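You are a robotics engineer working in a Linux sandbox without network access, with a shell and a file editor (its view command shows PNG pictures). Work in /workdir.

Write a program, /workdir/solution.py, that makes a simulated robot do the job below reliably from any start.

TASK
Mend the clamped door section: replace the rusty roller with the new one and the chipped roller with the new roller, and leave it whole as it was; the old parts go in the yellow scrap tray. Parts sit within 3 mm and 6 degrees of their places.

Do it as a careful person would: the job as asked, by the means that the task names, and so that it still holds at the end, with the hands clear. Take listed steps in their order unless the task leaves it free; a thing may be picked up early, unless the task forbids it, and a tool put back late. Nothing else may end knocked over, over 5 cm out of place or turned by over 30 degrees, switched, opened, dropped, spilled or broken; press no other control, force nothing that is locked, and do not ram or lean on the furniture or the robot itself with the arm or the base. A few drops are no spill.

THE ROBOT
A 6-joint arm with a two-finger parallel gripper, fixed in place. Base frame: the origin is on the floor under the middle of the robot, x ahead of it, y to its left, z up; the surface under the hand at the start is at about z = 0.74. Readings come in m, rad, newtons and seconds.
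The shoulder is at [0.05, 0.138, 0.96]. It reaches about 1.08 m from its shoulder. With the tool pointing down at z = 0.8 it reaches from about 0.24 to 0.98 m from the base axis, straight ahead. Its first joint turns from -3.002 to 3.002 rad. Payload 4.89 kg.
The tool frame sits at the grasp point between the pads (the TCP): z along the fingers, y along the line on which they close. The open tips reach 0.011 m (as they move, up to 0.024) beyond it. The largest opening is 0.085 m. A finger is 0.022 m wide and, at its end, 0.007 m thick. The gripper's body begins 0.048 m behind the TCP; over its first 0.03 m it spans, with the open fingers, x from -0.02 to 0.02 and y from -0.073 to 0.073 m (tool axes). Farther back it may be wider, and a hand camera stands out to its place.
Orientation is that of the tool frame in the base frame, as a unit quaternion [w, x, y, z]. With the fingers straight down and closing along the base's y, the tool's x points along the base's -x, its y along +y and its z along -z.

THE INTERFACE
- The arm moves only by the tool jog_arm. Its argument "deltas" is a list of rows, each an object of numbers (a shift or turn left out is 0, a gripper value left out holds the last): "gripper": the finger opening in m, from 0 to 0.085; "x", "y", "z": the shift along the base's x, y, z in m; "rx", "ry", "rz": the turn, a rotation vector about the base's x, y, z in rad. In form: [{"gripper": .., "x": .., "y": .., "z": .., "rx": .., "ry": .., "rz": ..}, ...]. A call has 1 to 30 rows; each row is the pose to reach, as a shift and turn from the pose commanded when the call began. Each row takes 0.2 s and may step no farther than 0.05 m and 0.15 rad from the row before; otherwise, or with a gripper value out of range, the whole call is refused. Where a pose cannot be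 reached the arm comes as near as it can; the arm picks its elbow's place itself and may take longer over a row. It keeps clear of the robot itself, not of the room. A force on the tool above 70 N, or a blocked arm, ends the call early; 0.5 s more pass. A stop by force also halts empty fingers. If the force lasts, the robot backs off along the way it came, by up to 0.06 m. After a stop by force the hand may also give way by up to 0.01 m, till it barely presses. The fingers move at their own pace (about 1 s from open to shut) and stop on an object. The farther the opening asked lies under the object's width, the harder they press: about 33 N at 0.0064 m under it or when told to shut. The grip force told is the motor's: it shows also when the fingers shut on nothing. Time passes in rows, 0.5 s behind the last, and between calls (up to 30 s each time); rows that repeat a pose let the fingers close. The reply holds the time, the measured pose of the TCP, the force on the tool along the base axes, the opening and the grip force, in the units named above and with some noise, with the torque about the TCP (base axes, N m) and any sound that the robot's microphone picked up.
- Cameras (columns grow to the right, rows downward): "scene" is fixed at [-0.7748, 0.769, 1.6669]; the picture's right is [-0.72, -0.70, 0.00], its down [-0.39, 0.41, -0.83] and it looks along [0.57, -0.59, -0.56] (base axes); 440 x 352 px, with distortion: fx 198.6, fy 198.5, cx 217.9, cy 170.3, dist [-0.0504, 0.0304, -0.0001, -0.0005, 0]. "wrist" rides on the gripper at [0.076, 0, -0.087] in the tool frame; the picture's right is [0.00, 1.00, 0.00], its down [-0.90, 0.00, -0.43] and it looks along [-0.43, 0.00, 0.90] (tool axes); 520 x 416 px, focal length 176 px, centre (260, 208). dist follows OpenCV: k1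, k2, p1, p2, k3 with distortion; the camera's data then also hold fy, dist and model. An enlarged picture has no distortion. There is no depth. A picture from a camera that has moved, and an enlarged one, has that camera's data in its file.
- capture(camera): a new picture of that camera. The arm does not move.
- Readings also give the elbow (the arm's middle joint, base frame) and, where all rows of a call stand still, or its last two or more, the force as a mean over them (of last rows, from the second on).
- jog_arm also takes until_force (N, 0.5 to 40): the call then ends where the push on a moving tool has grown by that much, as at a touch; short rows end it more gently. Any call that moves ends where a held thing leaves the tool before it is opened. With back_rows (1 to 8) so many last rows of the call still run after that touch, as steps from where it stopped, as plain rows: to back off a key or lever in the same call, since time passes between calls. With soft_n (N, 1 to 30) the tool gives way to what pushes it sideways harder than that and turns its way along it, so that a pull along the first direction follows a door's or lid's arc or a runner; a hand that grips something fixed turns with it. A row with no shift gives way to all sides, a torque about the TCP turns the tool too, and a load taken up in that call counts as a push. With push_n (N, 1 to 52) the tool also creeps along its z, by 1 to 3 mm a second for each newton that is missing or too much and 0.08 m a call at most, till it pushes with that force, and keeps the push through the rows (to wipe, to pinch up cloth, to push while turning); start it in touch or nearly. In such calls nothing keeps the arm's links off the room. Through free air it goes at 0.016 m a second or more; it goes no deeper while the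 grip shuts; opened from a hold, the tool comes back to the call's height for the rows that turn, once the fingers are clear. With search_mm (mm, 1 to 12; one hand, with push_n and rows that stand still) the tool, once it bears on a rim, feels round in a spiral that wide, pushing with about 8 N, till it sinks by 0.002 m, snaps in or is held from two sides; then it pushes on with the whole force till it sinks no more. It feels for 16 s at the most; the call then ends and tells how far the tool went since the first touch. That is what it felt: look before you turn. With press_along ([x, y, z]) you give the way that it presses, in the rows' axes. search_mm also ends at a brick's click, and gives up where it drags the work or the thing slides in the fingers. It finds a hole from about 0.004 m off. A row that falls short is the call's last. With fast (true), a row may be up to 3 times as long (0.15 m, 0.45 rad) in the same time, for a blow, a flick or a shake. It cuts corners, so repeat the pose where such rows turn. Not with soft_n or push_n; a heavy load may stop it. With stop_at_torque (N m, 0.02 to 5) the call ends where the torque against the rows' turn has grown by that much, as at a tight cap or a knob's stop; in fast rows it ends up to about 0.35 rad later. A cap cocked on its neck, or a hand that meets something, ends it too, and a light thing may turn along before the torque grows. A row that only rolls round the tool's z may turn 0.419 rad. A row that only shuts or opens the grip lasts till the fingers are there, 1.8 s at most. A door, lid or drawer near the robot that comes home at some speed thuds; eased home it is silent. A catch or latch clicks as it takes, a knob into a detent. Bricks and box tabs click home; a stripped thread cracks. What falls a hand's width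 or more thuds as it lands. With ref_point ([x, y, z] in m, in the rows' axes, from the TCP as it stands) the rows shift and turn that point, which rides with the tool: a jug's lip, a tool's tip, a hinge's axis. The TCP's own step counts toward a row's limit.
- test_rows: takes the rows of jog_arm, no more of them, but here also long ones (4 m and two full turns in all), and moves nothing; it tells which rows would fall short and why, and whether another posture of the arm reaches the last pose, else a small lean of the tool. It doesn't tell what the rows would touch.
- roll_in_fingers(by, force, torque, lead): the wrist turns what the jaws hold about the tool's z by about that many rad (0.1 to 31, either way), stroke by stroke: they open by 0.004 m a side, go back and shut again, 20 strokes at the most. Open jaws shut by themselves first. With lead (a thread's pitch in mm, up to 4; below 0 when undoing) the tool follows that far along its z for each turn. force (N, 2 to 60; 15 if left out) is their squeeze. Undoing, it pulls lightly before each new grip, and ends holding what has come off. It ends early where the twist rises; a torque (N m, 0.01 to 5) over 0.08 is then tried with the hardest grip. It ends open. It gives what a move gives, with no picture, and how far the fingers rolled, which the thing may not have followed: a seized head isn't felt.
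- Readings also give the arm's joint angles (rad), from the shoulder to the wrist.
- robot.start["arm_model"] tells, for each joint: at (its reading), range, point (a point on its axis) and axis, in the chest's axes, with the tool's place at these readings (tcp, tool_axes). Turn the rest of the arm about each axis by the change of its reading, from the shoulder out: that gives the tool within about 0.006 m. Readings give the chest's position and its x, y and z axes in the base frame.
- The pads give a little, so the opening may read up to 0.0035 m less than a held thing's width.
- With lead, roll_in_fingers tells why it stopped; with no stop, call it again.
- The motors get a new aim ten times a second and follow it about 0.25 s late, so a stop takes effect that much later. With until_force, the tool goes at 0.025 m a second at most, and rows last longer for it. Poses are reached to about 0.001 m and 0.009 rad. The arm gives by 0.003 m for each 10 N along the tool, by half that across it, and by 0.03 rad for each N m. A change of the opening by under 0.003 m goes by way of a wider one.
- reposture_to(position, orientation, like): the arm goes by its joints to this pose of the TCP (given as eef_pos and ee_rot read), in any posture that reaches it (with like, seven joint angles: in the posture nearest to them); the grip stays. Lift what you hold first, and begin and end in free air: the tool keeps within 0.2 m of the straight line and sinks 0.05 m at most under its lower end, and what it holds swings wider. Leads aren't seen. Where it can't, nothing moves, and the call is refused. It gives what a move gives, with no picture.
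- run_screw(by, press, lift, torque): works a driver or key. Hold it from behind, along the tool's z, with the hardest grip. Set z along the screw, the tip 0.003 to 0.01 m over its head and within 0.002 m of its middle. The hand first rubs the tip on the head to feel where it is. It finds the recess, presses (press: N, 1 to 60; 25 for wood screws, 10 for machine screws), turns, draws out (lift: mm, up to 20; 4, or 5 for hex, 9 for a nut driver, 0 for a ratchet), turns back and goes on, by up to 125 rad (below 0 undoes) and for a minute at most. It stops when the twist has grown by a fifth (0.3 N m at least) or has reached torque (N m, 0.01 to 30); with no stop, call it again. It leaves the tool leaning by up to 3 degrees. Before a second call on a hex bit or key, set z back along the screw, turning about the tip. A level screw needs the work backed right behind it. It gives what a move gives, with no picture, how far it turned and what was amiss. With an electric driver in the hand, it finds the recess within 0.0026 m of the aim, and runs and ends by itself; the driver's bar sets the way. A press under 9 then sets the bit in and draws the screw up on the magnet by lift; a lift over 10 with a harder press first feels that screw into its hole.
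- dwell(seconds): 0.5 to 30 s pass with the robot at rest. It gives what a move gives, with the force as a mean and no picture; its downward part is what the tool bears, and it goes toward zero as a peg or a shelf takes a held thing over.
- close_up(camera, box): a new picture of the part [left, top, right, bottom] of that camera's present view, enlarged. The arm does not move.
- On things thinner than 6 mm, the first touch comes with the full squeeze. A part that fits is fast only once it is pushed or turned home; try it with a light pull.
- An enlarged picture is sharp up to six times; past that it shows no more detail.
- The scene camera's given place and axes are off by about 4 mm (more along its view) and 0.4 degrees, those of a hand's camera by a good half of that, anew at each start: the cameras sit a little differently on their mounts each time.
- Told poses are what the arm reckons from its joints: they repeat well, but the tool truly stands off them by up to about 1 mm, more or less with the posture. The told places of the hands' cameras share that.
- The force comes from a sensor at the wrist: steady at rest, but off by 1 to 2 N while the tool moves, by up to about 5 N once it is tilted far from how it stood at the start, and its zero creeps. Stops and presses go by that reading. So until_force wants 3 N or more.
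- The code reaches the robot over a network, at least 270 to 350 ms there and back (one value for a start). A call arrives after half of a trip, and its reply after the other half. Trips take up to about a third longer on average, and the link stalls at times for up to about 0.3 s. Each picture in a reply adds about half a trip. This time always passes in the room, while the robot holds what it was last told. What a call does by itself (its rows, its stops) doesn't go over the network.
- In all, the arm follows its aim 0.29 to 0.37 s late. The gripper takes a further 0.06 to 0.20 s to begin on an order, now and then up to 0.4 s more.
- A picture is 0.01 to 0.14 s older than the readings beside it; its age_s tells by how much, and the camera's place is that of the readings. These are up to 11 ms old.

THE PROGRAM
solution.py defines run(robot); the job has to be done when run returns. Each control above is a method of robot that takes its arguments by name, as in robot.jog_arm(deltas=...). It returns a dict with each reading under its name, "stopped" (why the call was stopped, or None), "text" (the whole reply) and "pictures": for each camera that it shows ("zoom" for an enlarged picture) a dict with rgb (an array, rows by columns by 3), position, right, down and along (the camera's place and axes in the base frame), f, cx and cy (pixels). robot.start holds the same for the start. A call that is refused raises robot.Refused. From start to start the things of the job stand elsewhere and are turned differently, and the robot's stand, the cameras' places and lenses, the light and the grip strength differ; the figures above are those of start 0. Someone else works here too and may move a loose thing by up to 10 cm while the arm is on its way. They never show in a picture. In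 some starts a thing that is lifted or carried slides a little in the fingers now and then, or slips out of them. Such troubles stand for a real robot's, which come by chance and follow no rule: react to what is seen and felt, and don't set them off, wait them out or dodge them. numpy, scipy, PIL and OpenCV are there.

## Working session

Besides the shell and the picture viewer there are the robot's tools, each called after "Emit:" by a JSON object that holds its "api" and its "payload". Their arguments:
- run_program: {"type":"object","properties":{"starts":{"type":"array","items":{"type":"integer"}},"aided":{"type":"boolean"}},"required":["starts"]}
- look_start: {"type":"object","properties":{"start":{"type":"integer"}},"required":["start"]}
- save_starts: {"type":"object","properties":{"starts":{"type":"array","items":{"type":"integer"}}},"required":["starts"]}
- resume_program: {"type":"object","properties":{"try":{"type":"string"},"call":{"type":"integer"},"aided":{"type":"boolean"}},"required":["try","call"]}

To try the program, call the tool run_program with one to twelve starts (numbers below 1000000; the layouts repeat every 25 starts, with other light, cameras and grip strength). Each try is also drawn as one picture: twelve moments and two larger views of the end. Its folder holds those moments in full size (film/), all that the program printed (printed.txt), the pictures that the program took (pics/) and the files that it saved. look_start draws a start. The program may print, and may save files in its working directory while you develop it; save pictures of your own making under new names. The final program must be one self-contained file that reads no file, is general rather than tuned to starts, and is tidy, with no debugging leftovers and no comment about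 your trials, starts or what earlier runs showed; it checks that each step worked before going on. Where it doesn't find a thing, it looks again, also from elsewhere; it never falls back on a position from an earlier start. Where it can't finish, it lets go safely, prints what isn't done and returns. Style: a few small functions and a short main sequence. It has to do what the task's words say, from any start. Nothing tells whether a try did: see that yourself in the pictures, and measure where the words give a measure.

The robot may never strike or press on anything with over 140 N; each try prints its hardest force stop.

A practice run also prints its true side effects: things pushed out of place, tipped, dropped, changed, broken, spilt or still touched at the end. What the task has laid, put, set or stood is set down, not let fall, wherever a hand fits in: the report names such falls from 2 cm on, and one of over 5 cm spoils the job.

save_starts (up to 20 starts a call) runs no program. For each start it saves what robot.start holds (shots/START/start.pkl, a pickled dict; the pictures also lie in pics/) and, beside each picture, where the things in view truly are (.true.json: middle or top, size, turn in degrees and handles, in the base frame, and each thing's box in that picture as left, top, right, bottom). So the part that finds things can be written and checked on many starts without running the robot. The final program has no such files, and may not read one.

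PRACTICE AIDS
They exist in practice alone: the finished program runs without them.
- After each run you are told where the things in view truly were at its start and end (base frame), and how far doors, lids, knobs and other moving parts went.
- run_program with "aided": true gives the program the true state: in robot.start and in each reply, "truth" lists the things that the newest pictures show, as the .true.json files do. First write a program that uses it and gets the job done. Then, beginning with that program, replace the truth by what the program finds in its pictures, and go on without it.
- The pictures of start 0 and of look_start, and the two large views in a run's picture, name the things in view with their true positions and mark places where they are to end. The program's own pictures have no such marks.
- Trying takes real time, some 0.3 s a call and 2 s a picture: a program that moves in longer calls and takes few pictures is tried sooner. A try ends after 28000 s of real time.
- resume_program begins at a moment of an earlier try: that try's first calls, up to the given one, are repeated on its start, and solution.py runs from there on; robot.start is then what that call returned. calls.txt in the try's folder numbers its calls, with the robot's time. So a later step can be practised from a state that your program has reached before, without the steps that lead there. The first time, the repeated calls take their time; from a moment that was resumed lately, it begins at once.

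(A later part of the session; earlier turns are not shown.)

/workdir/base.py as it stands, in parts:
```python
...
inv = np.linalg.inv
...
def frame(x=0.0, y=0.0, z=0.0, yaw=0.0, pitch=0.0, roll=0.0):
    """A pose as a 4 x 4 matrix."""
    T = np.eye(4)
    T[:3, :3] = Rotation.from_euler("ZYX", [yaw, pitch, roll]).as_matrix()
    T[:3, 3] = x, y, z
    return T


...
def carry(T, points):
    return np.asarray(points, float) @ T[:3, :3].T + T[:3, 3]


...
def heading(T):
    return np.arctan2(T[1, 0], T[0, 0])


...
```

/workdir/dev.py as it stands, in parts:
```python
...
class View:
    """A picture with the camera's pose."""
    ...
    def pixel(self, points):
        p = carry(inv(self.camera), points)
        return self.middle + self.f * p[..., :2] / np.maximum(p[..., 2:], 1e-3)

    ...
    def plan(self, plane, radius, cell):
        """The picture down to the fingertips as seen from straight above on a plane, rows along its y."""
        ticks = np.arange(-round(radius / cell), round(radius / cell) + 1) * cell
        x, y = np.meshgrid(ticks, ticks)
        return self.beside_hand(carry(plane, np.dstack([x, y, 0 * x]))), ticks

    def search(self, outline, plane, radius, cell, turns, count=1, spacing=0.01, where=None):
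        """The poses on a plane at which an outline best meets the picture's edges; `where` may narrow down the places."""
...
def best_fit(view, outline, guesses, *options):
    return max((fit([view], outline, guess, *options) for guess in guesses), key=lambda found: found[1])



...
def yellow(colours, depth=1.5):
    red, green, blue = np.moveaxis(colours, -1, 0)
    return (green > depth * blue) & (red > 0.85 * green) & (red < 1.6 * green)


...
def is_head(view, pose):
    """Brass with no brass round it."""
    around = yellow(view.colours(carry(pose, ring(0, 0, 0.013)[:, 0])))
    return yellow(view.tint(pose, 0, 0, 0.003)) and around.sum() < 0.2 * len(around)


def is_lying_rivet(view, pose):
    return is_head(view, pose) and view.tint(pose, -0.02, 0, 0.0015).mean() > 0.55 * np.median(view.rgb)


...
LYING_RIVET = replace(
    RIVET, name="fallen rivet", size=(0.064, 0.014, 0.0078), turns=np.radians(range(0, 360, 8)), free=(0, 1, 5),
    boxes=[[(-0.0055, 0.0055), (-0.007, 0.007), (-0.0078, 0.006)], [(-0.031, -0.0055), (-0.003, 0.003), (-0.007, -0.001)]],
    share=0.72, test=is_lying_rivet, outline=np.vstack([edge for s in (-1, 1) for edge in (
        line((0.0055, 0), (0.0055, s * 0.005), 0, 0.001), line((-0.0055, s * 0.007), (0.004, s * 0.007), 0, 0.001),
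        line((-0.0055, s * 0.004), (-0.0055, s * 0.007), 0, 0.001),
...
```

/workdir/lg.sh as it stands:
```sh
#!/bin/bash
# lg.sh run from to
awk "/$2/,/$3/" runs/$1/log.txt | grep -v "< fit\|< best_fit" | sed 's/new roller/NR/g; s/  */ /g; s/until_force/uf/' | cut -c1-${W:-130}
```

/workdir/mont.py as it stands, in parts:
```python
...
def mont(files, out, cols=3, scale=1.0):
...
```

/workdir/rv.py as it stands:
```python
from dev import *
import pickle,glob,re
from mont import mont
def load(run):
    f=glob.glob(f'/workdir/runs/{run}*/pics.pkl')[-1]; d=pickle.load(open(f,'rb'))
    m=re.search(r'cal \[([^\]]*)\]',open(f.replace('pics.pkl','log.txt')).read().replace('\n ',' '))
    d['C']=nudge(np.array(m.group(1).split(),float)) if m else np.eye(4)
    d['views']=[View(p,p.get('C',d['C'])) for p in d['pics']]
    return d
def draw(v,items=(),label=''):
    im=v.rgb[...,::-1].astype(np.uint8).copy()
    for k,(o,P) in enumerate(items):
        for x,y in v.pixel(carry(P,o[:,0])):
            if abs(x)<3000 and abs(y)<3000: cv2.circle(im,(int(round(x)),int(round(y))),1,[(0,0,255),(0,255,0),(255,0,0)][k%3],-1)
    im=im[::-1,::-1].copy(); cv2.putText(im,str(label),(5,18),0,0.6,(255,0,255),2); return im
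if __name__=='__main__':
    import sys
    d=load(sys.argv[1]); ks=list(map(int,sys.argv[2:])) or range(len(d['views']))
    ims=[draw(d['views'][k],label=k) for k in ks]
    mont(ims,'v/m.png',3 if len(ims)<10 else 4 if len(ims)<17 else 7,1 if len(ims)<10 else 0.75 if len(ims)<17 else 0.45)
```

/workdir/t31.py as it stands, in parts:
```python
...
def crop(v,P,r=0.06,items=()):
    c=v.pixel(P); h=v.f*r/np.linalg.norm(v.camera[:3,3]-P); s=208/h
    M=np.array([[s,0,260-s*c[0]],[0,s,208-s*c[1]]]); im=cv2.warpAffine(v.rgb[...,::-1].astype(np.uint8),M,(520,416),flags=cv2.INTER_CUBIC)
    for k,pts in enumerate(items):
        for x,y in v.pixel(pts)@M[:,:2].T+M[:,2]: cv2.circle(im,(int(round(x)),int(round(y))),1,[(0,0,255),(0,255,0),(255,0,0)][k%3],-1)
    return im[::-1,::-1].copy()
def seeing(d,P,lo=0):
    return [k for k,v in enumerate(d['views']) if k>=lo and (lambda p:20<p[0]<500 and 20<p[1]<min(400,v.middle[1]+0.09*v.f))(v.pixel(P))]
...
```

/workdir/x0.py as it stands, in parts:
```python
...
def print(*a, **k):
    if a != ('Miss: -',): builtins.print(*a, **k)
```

Emit:
{"api": "run_program", "payload": {"starts": [112,118,119], "aided": true}}

```text
start 112: the program ran to its end; ended at 578 s after 325 calls; force stops 0; side effects: none; picture: runs/043_start112/film.png
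truly, at the start (base frame, m): new roller middle [0.586, 0.736, 0.749], turned -12.0 degrees; new roller middle [0.478, 0.523, 0.749], turned -8.0 degrees; cover strip middle [0.64, 0.541, 0.799], turned -45.0 degrees; rusty roller middle [0.516, 0.65, 0.777], turned -45.0 degrees; chipped roller middle [0.749, 0.417, 0.777], turned -45.0 degrees; yellow scrap tray top [0.861, 0.331, 0.744], turned -41.0 degrees; side plate middle [0.191, 0.906, 0.751], turned -45.0 degrees; plate rest middle [0.191, 0.906, 0.745], turned -45.0 degrees; end block middle [0.325, 0.885, 0.752], turned -42.0 degrees; rusty roller wheel middle [0.506, 0.641, 0.777], turned to 0.0 degrees (shut 0.0, open 360.0); spacer ring middle [0.278, 0.921, 0.744], turned -45.0 degrees
truly, at the end (base frame, m): new roller middle [0.586, 0.736, 0.749], turned -12.0 degrees; new roller middle [0.478, 0.523, 0.749], turned -8.0 degrees; cover strip middle [0.477, 0.378, 0.747], turned -45.0 degrees; chipped roller middle [0.749, 0.417, 0.777], turned -45.0 degrees; yellow scrap tray top [0.861, 0.331, 0.744], turned -41.0 degrees; yellow scrap tray middle [0.861, 0.331, 0.755], turned -41.0 degrees; seal box middle [1.181, 0.503, 0.782], turned -49.0 degrees
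truly, parts that move: rusty roller wheel turns from 0 (shut) to 360 (open) degrees: 0 at the start, 0 to 0 on the way, 0 at the end; new roller wheel turns from 0 (shut) to 360 (open) degrees: 0 at the start, 0 to 0 on the way, 0 at the end; chipped roller wheel turns from 0 (shut) to 360 (open) degrees: 0 at the start, 0 to 0 on the way, -0 at the end; new roller wheel turns from 0 (shut) to 360 (open) degrees: 0 at the start, 0 to 0 on the way, 0 at the end; new roller wheel turns from 0 (shut) to 360 (open) degrees: 0 at the start, 0 to 0 on the way, 0 at the end
0 pic 10 (105, -39, 6, 'yaw', 88, 'tilt', 81) Miss: the rivet slipped out of the fingers
Miss: no fallen rivet was found
Miss: no fallen rivet was found
Miss: no fallen rivet was found

start 118: the program ran to its end; ended at 716 s after 420 calls; force stops 0; side effects: none; picture: runs/043_start118/film.png
truly, at the start (base frame, m): new roller middle [0.446, 0.776, 0.749], turned -88.0 degrees; new roller middle [0.58, 0.737, 0.749], turned -38.0 degrees; cover strip middle [0.64, 0.541, 0.799], turned -45.0 degrees; rusty roller middle [0.516, 0.65, 0.777], turned -45.0 degrees; chipped roller middle [0.749, 0.417, 0.777], turned -45.0 degrees; yellow scrap tray top [0.943, 0.298, 0.744], turned -22.0 degrees
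truly, at the end (base frame, m): new roller middle [0.446, 0.776, 0.749], turned -88.0 degrees; new roller middle [0.58, 0.737, 0.749], turned -38.0 degrees; cover strip middle [0.477, 0.378, 0.747], turned -45.0 degrees; chipped roller middle [0.749, 0.417, 0.777], turned -45.0 degrees; yellow scrap tray top [0.943, 0.298, 0.744], turned -22.0 degrees; yellow scrap tray middle [0.943, 0.298, 0.755], turned -22.0 degrees; seal box middle [1.181, 0.503, 0.782], turned -49.0 degrees
truly, parts that move: rusty roller wheel turns from 0 (shut) to 360 (open) degrees: 0 at the start, 0 to 0 on the way, 0 at the end; chipped roller wheel turns from 0 (shut) to 360 (open) degrees: 0 at the start, 0 to 0 on the way, 0 at the end; new roller wheel turns from 0 (shut) to 360 (open) degrees: 0 at the start, 0 to 0 on the way, 0 at the end; new roller wheel turns from 0 (shut) to 360 (open) degrees: 0 at the start, 0 to 0 on the way, 0 at the end; new roller wheel turns from 0 (shut) to 360 (open) degrees: 0 at the start, 0 to 0 on the way, 0 at the end
0 pic 12 (169, -147, 6, 'yaw', 1, 'tilt', 81) calls 27
1 pic 19 (-223, -58, 18, 'yaw', 3, 'tilt', 180) Miss: no fallen rivet was found
Miss: no fallen rivet was found
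Miss: no fallen rivet was found
Miss: no fallen rivet was found

start 119: the program ran to its end; ended at 860 s after 414 calls; force stops 0; side effects: none; picture: runs/043_start119/film.png
truly, at the start (base frame, m): new roller middle [0.374, 0.697, 0.749], turned 58.0 degrees; new roller middle [0.514, 0.606, 0.749], turned -53.0 degrees; cover strip middle [0.64, 0.4, 0.799], turned -45.0 degrees; rusty roller middle [0.516, 0.509, 0.777], turned -45.0 degrees; chipped roller middle [0.749, 0.276, 0.777], turned -45.0 degrees; yellow scrap tray top [0.932, 0.292, 0.744], turned -52.0 degrees
truly, at the end (base frame, m): new roller middle [0.374, 0.697, 0.749], turned 58.0 degrees; new roller middle [0.514, 0.606, 0.749], turned -53.0 degrees; push rivet middle [0.383, 0.572, 0.763], turned -124.0 degrees; cover strip middle [0.477, 0.237, 0.747], turned -45.0 degrees; rusty roller middle [0.515, 0.509, 0.777], turned -45.0 degrees; yellow scrap tray top [0.932, 0.292, 0.744], turned -52.0 degrees; new roller wheel middle [0.386, 0.69, 0.749], turned to 0.0 degrees (shut 0.0, open 360.0); new roller wheel middle [0.503, 0.598, 0.749], turned to 0.0 degrees (shut 0.0, open 360.0); rusty roller wheel middle [0.506, 0.499, 0.777], turned to -0.0 degrees (shut 0.0, open 360.0); end block middle [0.325, 0.744, 0.752], turned -42.0 degrees; spacer ring middle [0.278, 0.78, 0.744], turned -45.0 degrees; side plate middle [0.191, 0.764, 0.751], turned -45.0 degrees; grooved wheel middle [0.239, 0.833, 0.746], turned -45.0 degrees; knurled nut middle [0.308, 0.857, 0.746], turned -45.0 degrees; grease tub middle [0.516, 0.856, 0.775], turned -33.0 degrees; sweeper brush middle [0.254, 0.905, 0.751], turned -49.0 degrees
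truly, parts that move: rusty roller wheel turns from 0 (shut) to 360 (open) degrees: 0 at the start, 0 to 0 on the way, -0 at the end; chipped roller wheel turns from 0 (shut) to 360 (open) degrees: 0 at the start, 0 to 1 on the way, 1 at the end; new roller wheel turns from 0 (shut) to 360 (open) degrees: 0 at the start, 0 to 0 on the way, 0 at the end; new roller wheel turns from 0 (shut) to 360 (open) degrees: 0 at the start, 0 to 0 on the way, 0 at the end; new roller wheel turns from 0 (shut) to 360 (open) degrees: 0 at the start, 0 to 0 on the way, 0 at the end
0 pic 10 (159, -52, 6, 'yaw', 11, 'tilt', 81) Miss: the rivet is not in the fingers
Miss: the rivet is not in the fingers
calls 58
1 pic 24 (-115, -76, 6, 'yaw', 186, 'tilt', 81) calls 47
2 pic 34 (-315, -158, 6, 'yaw', 171, 'tilt', 81) calls 23
3 pic 40 (158, -121, 6, 'yaw', 170, 'tilt', 81) calls 48
4 pic 50 (-163, -66, 6, 'yaw', 106, 'tilt', 81) calls 47
5 pic 60 (-337, -162, 6, 'yaw', 194, 'tilt', 81) calls 23
6 pic 66 (-165, -164, 6, 'yaw', -56, 'tilt', 81) calls 45
```

```bash
cd /workdir; ./lg.sh 043_start112 "== drop 0" "xxx" | grep -v "> let_go\|> free\|> locate\|! lay\|! take_f\|! find\|#[0-9]* pic[0-9]* *$" | awk '/< locate/{f=1} f' | grep -n "" | sed -n '1,60p' | grep -v "jog [0-9]* (.*F(-*0" | head -24;  ./lg.sh 043_start112 "== drop 0" "xxx" | grep -B4 -A0 "! push_rivet" | head -5;  ./lg.sh 043_start112 "! push_rivet" "xxx" | grep -m3 "push ri.*t[0-9]"; echo; ./lg.sh 043_start119 "== drop 0" "== drop 1" | grep "< locate\|> take \|! take " | head -8; python3 - <<'E'
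from t31 import *
a=load('043_start118'); D=a['D']; P=carry(D,[-0.223,-0.058,0.758])
ks=seeing(a,P,20); print(ks[:10])
ims=[crop(a['views'][k],P,0.05) for k in ks[1:4]]
a=load('043_start119'); D=a['D']; P=carry(D,[0.159,-0.052,0.746]); ks=seeing(a,P,11); print(ks[:10])
ims+=[crop(a['views'][k],P,0.05) for k in (ks[1],ks[3],ks[5])]
mont(ims,'v/m.png',3,0.8)
E
```

```text
1: < locate fallen rivet(0.1162 -0.0462 0.7478 y-15.4)
2: > lay_ready fallen rivet(0.1162 -0.0462 0.7478 y-15.4) 0.1000 [0 3.1416]
4: < free_place (0.0900 -0.1300 0.7478 y0.0)
6: > take fallen rivet(0.1162 -0.0462 0.7478 y-15.4) rel[-0.0128 -0.0069 0.0192]lean17 False 0.0575
9: #63 t139 jog 22 uf=6 (0.1023 -0.0492 0.7673 y-15.5) lean17 F(-0.2 0.1 0.5) w0.0576 
11: #65 t145 jog 13 uf=35 (0.0776 -0.0741 0.7704 y-15.5) lean17 F(0.2 0.4 1.0) w0.0113 
12: #66 t148 jog 7 uf=35 (0.0775 -0.0741 0.7898 y-15.5) lean17 F(-0.4 -0.1 -0.1) w0.0113 
16: > set_down (0.0900 -0.1300 0.7478 y0.0)
19: #72 pic16 push ri(0.0648 -0.1212 0.7710 y103.0)t81
20: HELD push rivet [-0.0253 0.0087 0.0018] tilt 81 want 0
21: #73 t161 jog 22 uf=3 (0.0772 -0.1359 0.7703 y0.1) lean18 F(-0.1 0.6 1.2) w0.0113 stopped in row 19: the force on the tool changed
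27: < locate fallen rivet(0.0780 -0.1271 0.7478 y-5.5)
28: > take fallen rivet(0.0780 -0.1271 0.7478 y-5.5) rel[0.0075 0. 0.0182]lean40
31: #82 t183 jog 22 uf=6 (0.0853 -0.1284 0.7662 y-95.5) lean40 F(0.2 1.9 -1.4) w0.0281 
34: > push_rivet (-0.3034 -0.0600 0.7810 y-0.1) 5
36: #86 t194 jog 21 (-0.2778 -0.1458 0.8664 y-4.4) lean37 F(-1.0 0.7 -0.6) w0.0000 stopped in row 21: the held thing left the tool; 
37: ! push_rivet Miss('the rivet slipped out of the fingers')
38: ! let_go Miss('the rivet slipped out of the fingers')
39:! park_rivet Miss('the rivet slipped out of the fingers')
41:> park_rivet
42: > find_rivet
47: > take_fallen_rivet rivet(-0.2770 -0.1289 0.8606 y-4.4)
 > let_go
 > push_rivet (-0.3034 -0.0600 0.7810 y-0.1) 5
 #85 t189 jog 2 (0.0857 -0.1303 0.8667 y-95.6) lean40 F(0.4 1.8 -2.0) w0.0139 
 #86 t194 jog 21 (-0.2778 -0.1458 0.8664 y-4.4) lean37 F(-1.0 0.7 -0.6) w0.0000 stopped in row 21: the held thing left the tool; 
 ! push_rivet Miss('the rivet slipped out of the fingers')

 < locate rivet(0.1589 -0.0699 0.7770 y0.0)
 > take rivet(0.1589 -0.0699 0.7770 y0.0) rel[0. 0. 0.0155]lean0
 ! take Miss('the rivet is not in the fingers')
 < locate rivet(0.1588 -0.0688 0.7770 y0.0)
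 > take rivet(0.1588 -0.0688 0.7770 y0.0) rel[0. 0. 0.0155]lean0
 ! take Miss('the rivet is not in the fingers')
 < locate fallen rivet(0.1591 -0.0620 0.7478 y-95.2)
 > take fallen rivet(0.1591 -0.0620 0.7478 y-95.2) rel[0.0075 0. 0.0182]lean40
[22, 23, 24, 25, 26, 27, 28, 29, 30, 31]
[13, 14, 17, 18, 21, 24, 29, 34, 40, 43]
```

View /workdir/v/m.png

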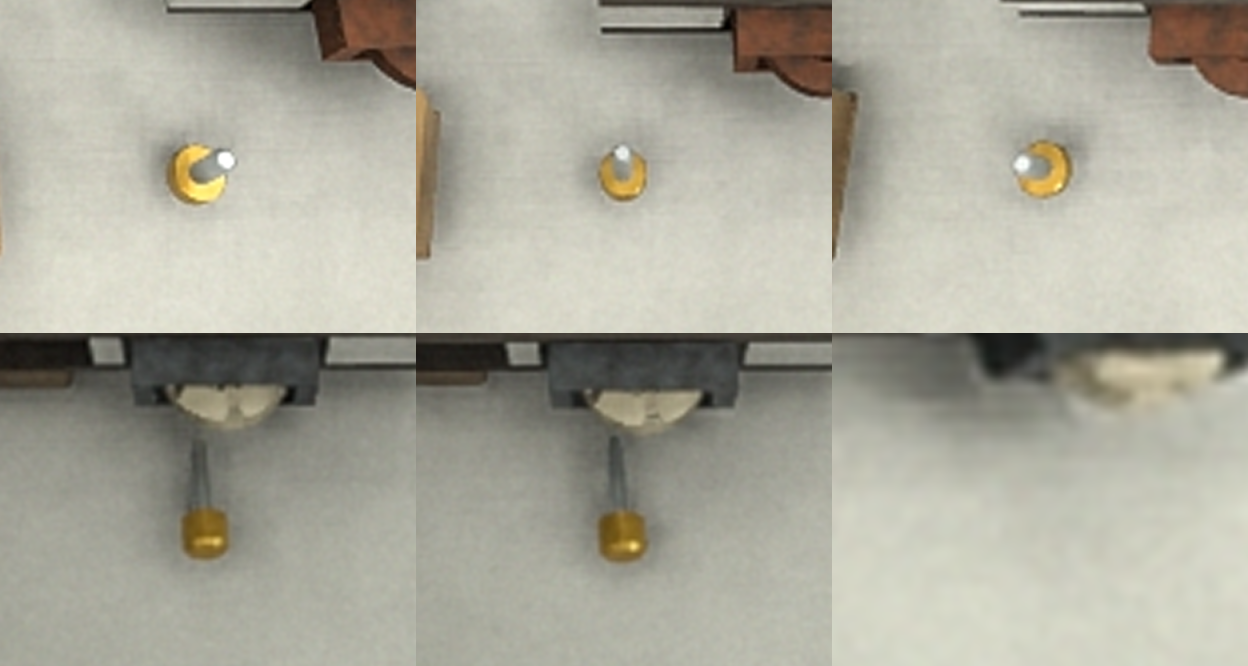

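```bash
cd /workdir && python3 - <<'E'
from t31 import *
a=load('043_start112'); D=a['D']
S={}
for k,p in enumerate(a['pics']):
    for t in p['truth'] or []:
        if t['name']=='push rivet' and k>18: S.setdefault((tuple(np.round(carry(inv(D),t['centre']),3).tolist()),t['tilt']),[]).append(k)
for s in S: print(s,S[s][:8])
P=[s for s in S if abs(s[0][0]-0.165)>0.01]
if P:
    ks=S[P[0]]; P=carry(D,P[0][0]); ks=seeing(a,P,20); print(ks[:12])
    mont([crop(a['views'][k],P,0.05) for k in ks[:6]],'v/m.png',3,0.7)
else: mont([draw(a['views'][k],label=k) for k in range(20,26)],'v/m.png',3,0.8)
E
```

```text
((-0.191, -0.115, 0.746), 81) [19, 20, 21, 22, 23, 24, 25, 26]
((0.164, 0.0, 0.784), 0) [19, 20, 21, 22, 23, 24, 25, 26]
[20, 21, 22, 23, 24, 25, 26, 27, 28, 29, 30, 33]
```

View /workdir/v/m.png

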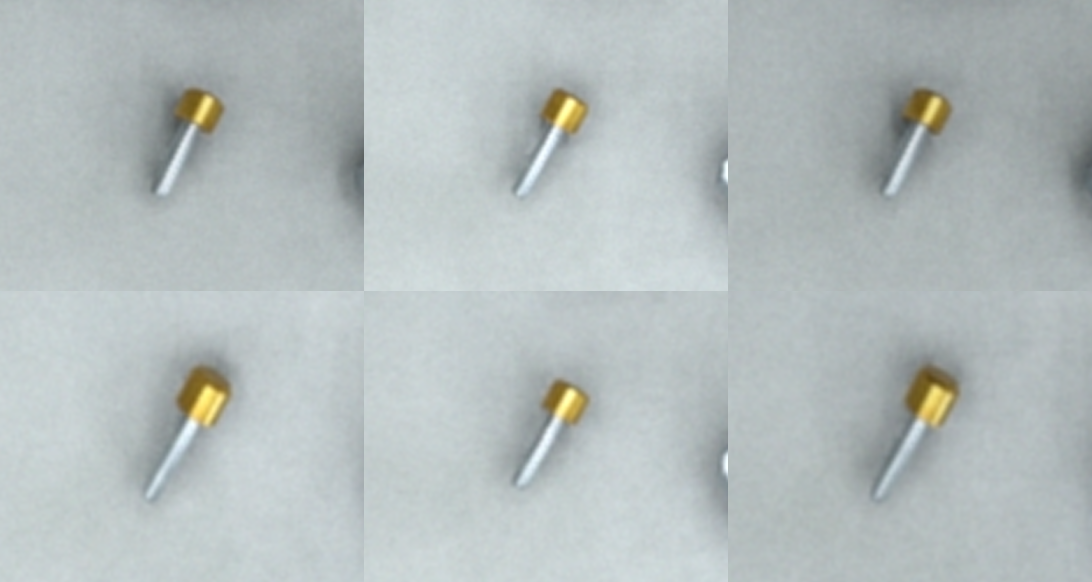

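```bash
cd /workdir && cat > t33.py <<'E'
"""Dataset of loose rivets seen from the searching height."""
from t31 import *
import os
out=[]
for f in sorted(glob.glob('runs/*/pics.pkl')):
    run=f.split('/')[1]
    if int(run[:3])<20: continue
    try: d=load(run)
    except Exception as e: continue
    seen={}
    for k,(p,v) in enumerate(zip(d['pics'],d['views'])):
        if not 1.1<v.camera[2,3]<1.16 or p.get('load') or v.f<300: continue
        for t in p.get('truth') or []:
            if t['name']!='push rivet': continue
            c=np.array(t['centre'])
            if t['tilt']<5 and (abs(c[2]-0.784)<0.005 or abs(c[2]-0.763)<0.002): continue
            px=v.pixel(c)
            if not(30<px[0]<490 and 30<px[1]<min(386,v.middle[1]+0.09*v.f-30)): continue
            key=tuple(np.round(c,3)); dist=np.hypot(*(c-p['T'][:3,3])[:2])
            if dist>0.22: continue
            seen.setdefault(key,[]).append((dist,k,t))
    for key,L in seen.items():
        L.sort(key=lambda e:e[0]); pick=[L[0]]+[L[i] for i in {len(L)//2,len(L)-1} if i>0 and L[i][0]>L[0][0]+0.03]
        for dist,k,t in pick: out.append(dict(run=run,k=k,t=t,pic=d['pics'][k],C=d['pics'][k].get('C',d['C']),D=d['D'],dist=dist))
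pickle.dump(out,open('rivets.pkl','wb')); print(len(out),len({(o['run'],tuple(o['t']['centre'])) for o in out}),len({o['run'] for o in out}))
E
python3 t33.py; cat > t34.py <<'E'
from t31 import *
from multiprocessing import Pool
S=pickle.load(open('rivets.pkl','rb'))
def one(o):
    v=View(o['pic'],o['C']); c=np.array(o['t']['centre']); part=LYING_RIVET
    if not 70<o['t']['tilt']<100: return None
    near=frame(*c[:2],c[2]+0.0018,heading(o['D']))
    img,ticks=v.plan(near,0.04,0.001); m=yellow(img,1.95).astype(float)
    a=ndimage.uniform_filter(m,9); r=[]
    for g in v.search(part.outline,near,0.03,part.cell,part.turns,3,part.spacing,part.where):
        T,s=best_fit(v,part.outline,[g@frame(y=j*part.cell) for j in (0,-2,2)],0.002,part.free)
        err=np.linalg.norm((T@frame(-0.013))[:2,3]-c[:2]); r.append((s,err,is_head(v,T),is_lying_rivet(v,T)))
    r=max(r) if r else None
    ok=r and r[0]>part.share and r[1]<0.004 and r[3]
    return ok,'%s %d d%.2f %s fill %.2f %s'%(o['run'],o['k'],o['dist'],np.round(carry(inv(o['D']),c),3),a.max(),r and '%.2f err %.1f %s %s'%(r[0],r[1]*1e3,*r[2:]))
if __name__=='__main__':
    R=[r for r in Pool(4).map(one,S) if r]
    print(sum(bool(r[0]) for r in R),len(R))
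    for ok,s in R:
        if not ok: print(s)
E
python3 t34.py; nproc
```

```text
94 61 14
71 79
029_start164 22 d0.01 [-0.254 -0.17   0.746] fill 1.00 0.90 err 5.0 True True
029_start164 47 d0.01 [-0.263 -0.053  0.746] fill 0.72 0.94 err 5.0 True True
029_start164 63 d0.12 [-0.263 -0.053  0.746] fill 0.96 0.82 err 5.4 True True
042_start118 44 d0.10 [ 0.072 -0.026  0.746] fill 0.79 0.90 err 27.0 True True
043_start112 14 d0.01 [ 0.105 -0.039  0.746] fill 0.93 0.83 err 4.5 True True
043_start112 17 d0.03 [ 0.065 -0.121  0.746] fill 1.00 0.91 err 4.6 True True
043_start112 60 d0.01 [-0.191 -0.115  0.746] fill 0.51 None
043_start112 33 d0.20 [-0.191 -0.115  0.746] fill 0.54 None
2
```

```bash
cd /workdir && ls && cat mk.sh mkx.sh && wc -l base.py vis.py job.py && cat base.py
```

```text
base.py
base0.py
base1.py
base2.py
base3.py
base4.py
base5.py
base6.py
cal.pkl
cal.py
cases.pkl
dat.py
dev.py
dev0.py
dev_before.py
e10.py
e8.py
e9.py
ed.py
ex.py
good038.py
job.py
job0.py
job1.py
job2.py
job3.py
job4.py
job5.py
job6.py
lay.py
lg.sh
lib0.py
log.py
mk.sh
mkx.sh
mont.py
pics
rivets.pkl
runs
rv.py
shots
sm.py
solution.py
start0
t1.py
t10.py
t11.py
t12.py
t13.py
t14.py
t15.py
t16.py
t17.py
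t18.py
t19.py
t2.py
t20.py
t21.py
t21b.py
t22.py
t23.pkl
t23.py
t24.py
t25.py
t3.py
t30.py
t31.py
t32.py
t33.py
t34.py
t4.py
t5.py
t6.py
t7.py
t8.py
t9.py
tools.py
trace.py
v
vis.py
vis0.py
vis1.py
vis3.py
vis4.py
vis6.py
x0.py
x1.py
x2.py
x3.py
x4.py
x5.py
x6.py
x7.py
x8.py
#!/bin/bash
cd /workdir
cat base.py vis.py job.py > dev.py
if [ "$1" = final ]; then cp dev.py solution.py; else cat dev.py trace.py log.py > solution.py; fi
python3 -c "import ast;ast.parse(open('solution.py').read())"; wc -l dev.py
#!/bin/bash
cd /workdir
cat base.py vis.py job.py > dev.py
cat dev.py trace.py x0.py $1 log.py | sed 's/attempt in range(10):/attempt in range(5):/' > solution.py
python3 -c "import ast;ast.parse(open('solution.py').read())"
  228 base.py
  111 vis.py
  786 job.py
 1125 total
"""Mends the clamped door section: both worn rollers out, two new ones in."""
from dataclasses import dataclass, replace
from functools import partial
from itertools import product
from types import SimpleNamespace

import cv2
import numpy as np
from scipy import ndimage
from scipy.optimize import least_squares
from scipy.spatial.transform import Rotation

inv = np.linalg.inv


class Miss(Exception):
    """A step did not work out."""


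# ---------------------------------------------------------------- geometry

def frame(x=0.0, y=0.0, z=0.0, yaw=0.0, pitch=0.0, roll=0.0):
    """A pose as a 4 x 4 matrix."""
    T = np.eye(4)
    T[:3, :3] = Rotation.from_euler("ZYX", [yaw, pitch, roll]).as_matrix()
    T[:3, 3] = x, y, z
    return T


def nudge(step):
    """A pose from a shift and a rotation vector."""
    T = frame(*step[:3])
    T[:3, :3] = Rotation.from_rotvec(step[3:6]).as_matrix()
    return T


def carry(T, points):
    return np.asarray(points, float) @ T[:3, :3].T + T[:3, 3]


def rotvec(T):
    return Rotation.from_matrix(T[:3, :3]).as_rotvec()


def heading(T):
    return np.arctan2(T[1, 0], T[0, 0])


def apart(A, B):
    return np.linalg.norm(A[:3, 3] - B[:3, 3])


def level(T, z, yaw=None):
    """The level pose at height z over T."""
    return frame(T[0, 3], T[1, 3], z, heading(T) if yaw is None else yaw)


def close_to(T, places, reach):
    """Whether a pose is within reach of one of the places, as seen from above."""
    return any(apart(level(T, place[2, 3]), place) < reach for place in places)


def camera_pose(picture):
    T = frame(*picture["position"])
    T[:3, :3] = np.transpose([picture["right"], picture["down"], picture["along"]])
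    return T


def line(a, b, z=0.0, gap=0.003):
    """Points along an edge, each as place and tangent."""
    a, b = np.array([*a, z]), np.array([*b, z])
    length = np.linalg.norm(b - a)
    count = max(2, round(length / gap))
    return np.array([[a + (b - a) * (k + 0.5) / count, (b - a) / length] for k in range(count)])


def box(width, depth, z=0.0, gap=0.003, corner=0.002):
    x, y, c = width / 2, depth / 2, corner
    return np.vstack([line((c - x, s * y), (x - c, s * y), z, gap) for s in (-1, 1)]
                     + [line((s * x, c - y), (s * x, y - c), z, gap) for s in (-1, 1)])


def ring(x, y, radius, z=0.0, count=24):
    turns = np.linspace(0, 2 * np.pi, count, endpoint=False)
    return np.array([[(x + radius * np.cos(t), y + radius * np.sin(t), z), (-np.sin(t), np.cos(t), 0)] for t in turns])


def cloud(x, y, z, gap=0.004):
    """Points that fill a box given by its three ranges."""
    return np.array(list(product(*(np.linspace(a, b, int(abs(b - a) / gap) + 2) for a, b in (x, y, z)))))


# Fingers down and closing along a thing's x, the camera on its -y side.
DOWN = frame(yaw=np.pi / 2, pitch=np.pi)
DOWNWARD = np.array([0.0, 0.0, -1.0])
BENCH = 0.74
# How much wider than a part the fingers open round it.
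PLAY = 0.014


# ---------------------------------------------------------------- arm

class Arm:
    """The robot's controls in terms of poses. `load` is the part in the fingers, `hold` its pose in the tool frame."""

    def __init__(self, robot):
        self.robot, self.load, self.hold, self.snapped, self.losses = robot, None, None, False, []
        self.read(robot.start)
        self.aim = self.pose
        joint = np.array(robot.start["arm_model"]["point"]) + robot.start["chest position"]
        axis = np.array(robot.start["arm_model"]["axis"][1])
        flat = joint - np.outer((joint - joint[0]) @ axis, axis)
        self.root, self.offset = joint[0], (joint[5] - joint[0]) @ axis
        self.span = np.linalg.norm(flat[3] - flat[1]) + np.linalg.norm(flat[4] - flat[3])
        self.wrist = np.linalg.norm((joint[6] - joint[5]) @ np.cross(axis, self.pose[:3, 2]))
        self.hand = (self.pose[:3, 3] - joint[5]) @ self.pose[:3, 2]
        self.lens = robot.start["pictures"]["wrist"]
        self.mount = inv(self.pose) @ camera_pose(self.lens)
        self.correction = np.eye(4)

    def read(self, reply):
        """Takes in a reply, keeps track of the load and notices its loss; tells what stopped the call."""
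        self.pose = frame(*reply["eef_pos"])
        self.pose[:3, :3] = Rotation.from_quat(np.roll(reply["ee_rot"], -1)).as_matrix()
        self.width = reply["gripper_width"]
        self.snapped |= "snap" in reply.get("text", "")
        if self.load:
            self.load.pose = self.pose @ self.hold
            if self.width < 0.002 or "left the tool" in reply["text"]:
                part, self.load, self.aim = self.load, None, self.pose
                part.upset = True
                self.losses.append(part.pose)
                raise Miss(f"the {part.name} slipped out of the fingers")
        return reply.get("stopped")

    def posture(self, T):
        """How far the arm is stretched (1 is straight) and the last joint's angle at a tool pose."""
        w = T[:3, 3] - self.hand * T[:3, 2] - self.root
        swing = np.arctan2(w[1], w[0]) - np.arcsin(min(1, self.offset / np.hypot(w[0], w[1])))
        axis = np.array([-np.sin(swing), np.cos(swing), 0])
        out = np.cross(T[:3, 2], axis)
        out /= np.linalg.norm(out)
        stretch = np.linalg.norm(w - self.offset * axis - self.wrist * out) / self.span
        return stretch, np.arctan2(out @ T[:3, 1], -out @ T[:3, 0])

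    def reaches(self, *poses):
        return all(0.2 < stretch < 0.988 and abs(roll) < 2.98 for stretch, roll in map(self.posture, poses))

    def move(self, goal, step=0.04, gripper=None, **options):
        """Goes straight to a pose, rolling the hand the way round that the last joint allows; tells what stopped it."""
        start = self.aim
        roll = self.posture(goal)[1] - self.posture(start)[1]
        shift = goal[:3, 3] - start[:3, 3]
        swing = rotvec(goal @ frame(yaw=-roll) @ inv(start))
        count = int(max(np.linalg.norm(shift) / step, (abs(roll) + np.linalg.norm(swing)) / 0.13)) + 1
        path = [nudge([0, 0, 0, *swing * s]) @ start @ frame(yaw=roll * s) for s in np.arange(1, count + 1) / count]
        for k, T in enumerate(path):
            T[:3, 3] = start[:3, 3] + shift * (k + 1) / count
        path.append(path[-1])
        for leg in (path[k:k + 22] for k in range(0, len(path), 22)):
            deltas = (np.r_[(T - self.aim)[:3, 3], rotvec(T @ inv(self.aim))].tolist() for T in leg)
            rows = [dict(zip(("x", "y", "z", "rx", "ry", "rz"), delta)) for delta in deltas]
            if gripper is not None:
                rows[0]["gripper"] = gripper
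            stopped = self.read(self.robot.jog_arm(deltas=rows, **options))
            self.aim = leg[-1]
            if stopped or apart(self.aim, self.pose) > 0.01:
                self.aim = self.pose
                return stopped or "the arm fell short"
        # Rows count from the commanded pose, which is not told: the readings pull its estimate along.
        if apart(self.aim, self.pose) < 0.002:
            lag = inv(self.aim) @ self.pose
            self.aim = self.aim @ nudge(0.35 * np.r_[lag[:3, 3], rotvec(lag)])

    def go(self, goal, gripper=None):
        stopped = self.move(goal, 0.02 if self.load else 0.04, gripper)
        if stopped:
            raise Miss(stopped)

    def feel(self, goal, force, step=0.002):
        """Creeps toward a pose; tells whether something stopped the hand."""
        return self.move(goal, step, until_force=force)

    def grip(self, opening):
        self.read(self.robot.jog_arm(deltas=[{"gripper": opening}, {}, {}]))

    def release(self):
        self.load = None
        self.grip(min(0.085, self.width + PLAY))

    def push_in(self, seat, along, force, slack):
        """Pushes the load along a way into its seat, spiralling on the rim if need be; tells whether it got there."""
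        def seated():
            return (seat - self.load.pose)[:3, 3] @ along < slack

        self.snapped = False
        self.feel(frame(*0.008 * along) @ seat @ inv(self.hold), force)
        if not seated():
            self.read(self.robot.jog_arm(deltas=[{}] * 3, push_n=max(8, force), search_mm=5, press_along=along.tolist()))
            self.aim = self.pose
        return seated()

    def rise(self, z):
        """Goes up to at least that height, drawing in as far as its reach asks for."""
        if self.pose[2, 3] < z - 0.002:
            x, y, _ = self.root - self.aim[:3, 3]
            goals = (frame(share * x, share * y, z - self.aim[2, 3]) @ self.aim for share in np.arange(0, 0.5, 0.01))
            self.go(next(T for T in goals if self.posture(T)[0] < 0.99))

    def hover(self, place, height):
        """Points the hand at a place from that high above it, leaning if need be; tells whether it could."""
        for lean in sorted(np.arange(-0.4, 1.0, 0.1), key=abs):
            T = place @ frame(roll=lean) @ frame(z=height / np.cos(lean)) @ DOWN
            if self.reaches(T):
                self.go(T)
                return True
        return False

    def zoom(self, place, radius):
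        """An enlarged picture of what lies round a place."""
        x, y, z = carry(inv(self.pose @ self.mount), place[:3, 3])
        rows, columns = self.lens["rgb"].shape[:2]
        half = np.clip(self.lens["f"] * radius / z, rows / 12, rows / 2) * np.array([columns / rows, 1])
        middle = np.array([self.lens["cx"], self.lens["cy"]]) + self.lens["f"] * np.array([x, y]) / z
        middle = np.clip(middle, half, [columns, rows] - half)
        window = np.round([*middle - half, *middle + half]).astype(int).tolist()
        return View(self.robot.close_up(camera="wrist", box=window)["pictures"]["zoom"], self.correction)
```

```bash
cd /workdir && cat vis.py
```

```text
# ---------------------------------------------------------------- pictures

class View:
    """A picture with the camera's pose."""

    def __init__(self, picture, correction):
        self.picture, self.rgb = picture, picture["rgb"].astype(np.float32)
        self.f, self.middle = picture["f"], np.array([picture["cx"], picture["cy"]]) - 0.5
        self.camera = camera_pose(picture) @ correction

    def pixel(self, points):
        p = carry(inv(self.camera), points)
        return self.middle + self.f * p[..., :2] / np.maximum(p[..., 2:], 1e-3)

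    def sample(self, pixels):
        """The colours at these pixels; NaN outside the picture."""
        grid = pixels.astype(np.float32).reshape(-1, pixels.shape[-2], 2)
        colours = cv2.remap(self.rgb, grid, None, cv2.INTER_LINEAR, borderValue=(np.nan,) * 3)
        return colours.reshape(*pixels.shape[:-1], 3)

    def beside_hand(self, points):
        """The colours at these points; NaN from the fingertips on, where the hand may hide them."""
        pixels = self.pixel(points)
        pixels[pixels[..., 1] > self.middle[1] + 0.09 * self.f] = -9
        return self.sample(pixels)

    def colours(self, points):
        """The colours at those of the points that are in plain view."""
        colours = self.beside_hand(points)
        return colours[~np.isnan(colours[:, 0])]

    def tint(self, pose, x, y, radius):
        """The usual colour on a circle of a thing's top face."""
        colours = self.sample(self.pixel(carry(pose, ring(x, y, radius)[:, 0])))
        colours = colours[~np.isnan(colours[:, 0])]
        return np.median(colours, 0) + 5 if len(colours) else np.full(3, np.nan)

    def plan(self, plane, radius, cell):
        """The picture down to the fingertips as seen from straight above on a plane, rows along its y."""
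        ticks = np.arange(-round(radius / cell), round(radius / cell) + 1) * cell
        x, y = np.meshgrid(ticks, ticks)
        return self.beside_hand(carry(plane, np.dstack([x, y, 0 * x]))), ticks

    def search(self, outline, plane, radius, cell, turns, count=1, spacing=0.01, where=None):
        """The poses on a plane at which an outline best meets the picture's edges; `where` may narrow down the places."""
        half = int(np.linalg.norm(outline[:, 0], axis=1).max() / cell) + 1
        image, ticks = self.plan(plane, radius + half * cell, cell)
        allowed = where(image)[half:-half, half:-half] if where else True
        image, ticks = np.log(image + 20), ticks[half:]
        gx, gy = (np.nan_to_num(cv2.Sobel(image, -1, *d) / 8) for d in ((1, 0), (0, 1)))
        field = ((gx + 1j * gy) ** 2).sum(2) / ((gx ** 2 + gy ** 2).sum(2) + 0.001)
        field = cv2.GaussianBlur(np.dstack([field.real, field.imag]).astype(np.float32), (0, 0), 0.7)
        scores = []
        for turn in turns:
            place, tangent = (carry(frame(yaw=turn), outline[:, k]) for k in (0, 1))
            across = -(tangent[:, 0] + 1j * tangent[:, 1]) ** 2 / len(outline)
            template = np.zeros((2 * half + 1, 2 * half + 1, 2), np.float32)
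            column, row = (np.round(place[:, :2] / cell).astype(int) + half).T
            np.add.at(template, (row, column), np.c_[across.real, across.imag])
            scores.append(cv2.matchTemplate(field, template, cv2.TM_CCORR))
        best, which = np.max(scores, 0) * allowed, np.argmax(scores, 0)
        rows, columns = np.nonzero((best == ndimage.maximum_filter(best, int(spacing / cell))) & allowed)
        order = np.argsort(-best[rows, columns])[:count]
        return [plane @ frame(ticks[c], ticks[r], 0, turns[which[r, c]]) for r, c in zip(rows[order], columns[order])]

    def edges(self, outline, pose, reach):
        """For each point of an outline: the nearest clear edge across it, the way across, how clear it is,
        and whether the picture shows it."""
        points = carry(pose, outline[:, 0])
        at = self.pixel(points)
        along = self.pixel(carry(pose, outline[:, 0] + 1e-4 * outline[:, 1])) - at
        along /= np.linalg.norm(along, axis=1, keepdims=True)
        across = along[:, ::-1] * (1, -1)
        reach = max(1.5, reach * self.f / np.linalg.norm(points - self.camera[:3, 3], axis=1).min())
        steps = np.arange(-int(2 * reach) - 6, int(2 * reach) + 7) / 2
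        lines = at[:, None] + steps[:, None] * across[:, None]
        profile = np.log(np.mean([self.sample(lines + k * along[:, None]) for k in (-1, 0, 1)], 0) + 20)
        slope = np.nan_to_num(np.linalg.norm(ndimage.gaussian_filter1d(profile, 1.6, 1, 1), axis=2)) * 2
        peak = (slope >= np.roll(slope, 1, 1)) & (slope > np.roll(slope, -1, 1)) & (abs(steps) <= reach)
        merit = peak * slope / (slope + 0.03) * np.exp(-(steps / reach) ** 2)
        k = np.clip(merit.argmax(1), 1, len(steps) - 2)
        a, b, c = (slope[np.arange(len(k)), k + d] for d in (-1, 0, 1))
        offset = steps[k] + np.clip((a - c) / (a - 2 * b + c - 1e-9), -1, 1) / 4
        clear = (merit.max(1) > 0) * b ** 2 / (b ** 2 + 0.015 ** 2)
        return at + offset[:, None] * across, across, clear, ~np.isnan(profile).any((1, 2))


def fit(views, outline, pose, reach=0.004, free=(0, 1, 5)):
    """Draws an outline onto the edges in the views; gives its pose and the share of it that was found."""
    def moved(x):
        step = np.zeros(6)
        step[list(free)] = x
        return pose @ nudge(step)

    def misses(x):
        points = carry(moved(x), outline[:, 0])
        return ((np.vstack([view.pixel(points) for view in views]) - at) * across).sum(1)

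    for reach in np.geomspace(reach, 0.0008, 4):
        at, across, clear, shown = map(np.concatenate, zip(*(view.edges(outline, pose, reach) for view in views)))
        x = least_squares(lambda x: np.r_[misses(x) * clear, 20 * x], np.zeros(len(free)), loss="cauchy",
                          f_scale=reach * 600, x_scale=1e-3).x
        share = np.sum(clear * shown * (abs(misses(x)) < 1.5)) / max(shown.sum(), 0.4 * len(outline))
        pose = moved(x)
    return pose, share


def best_fit(view, outline, guesses, *options):
    return max((fit([view], outline, guess, *options) for guess in guesses), key=lambda found: found[1])
```

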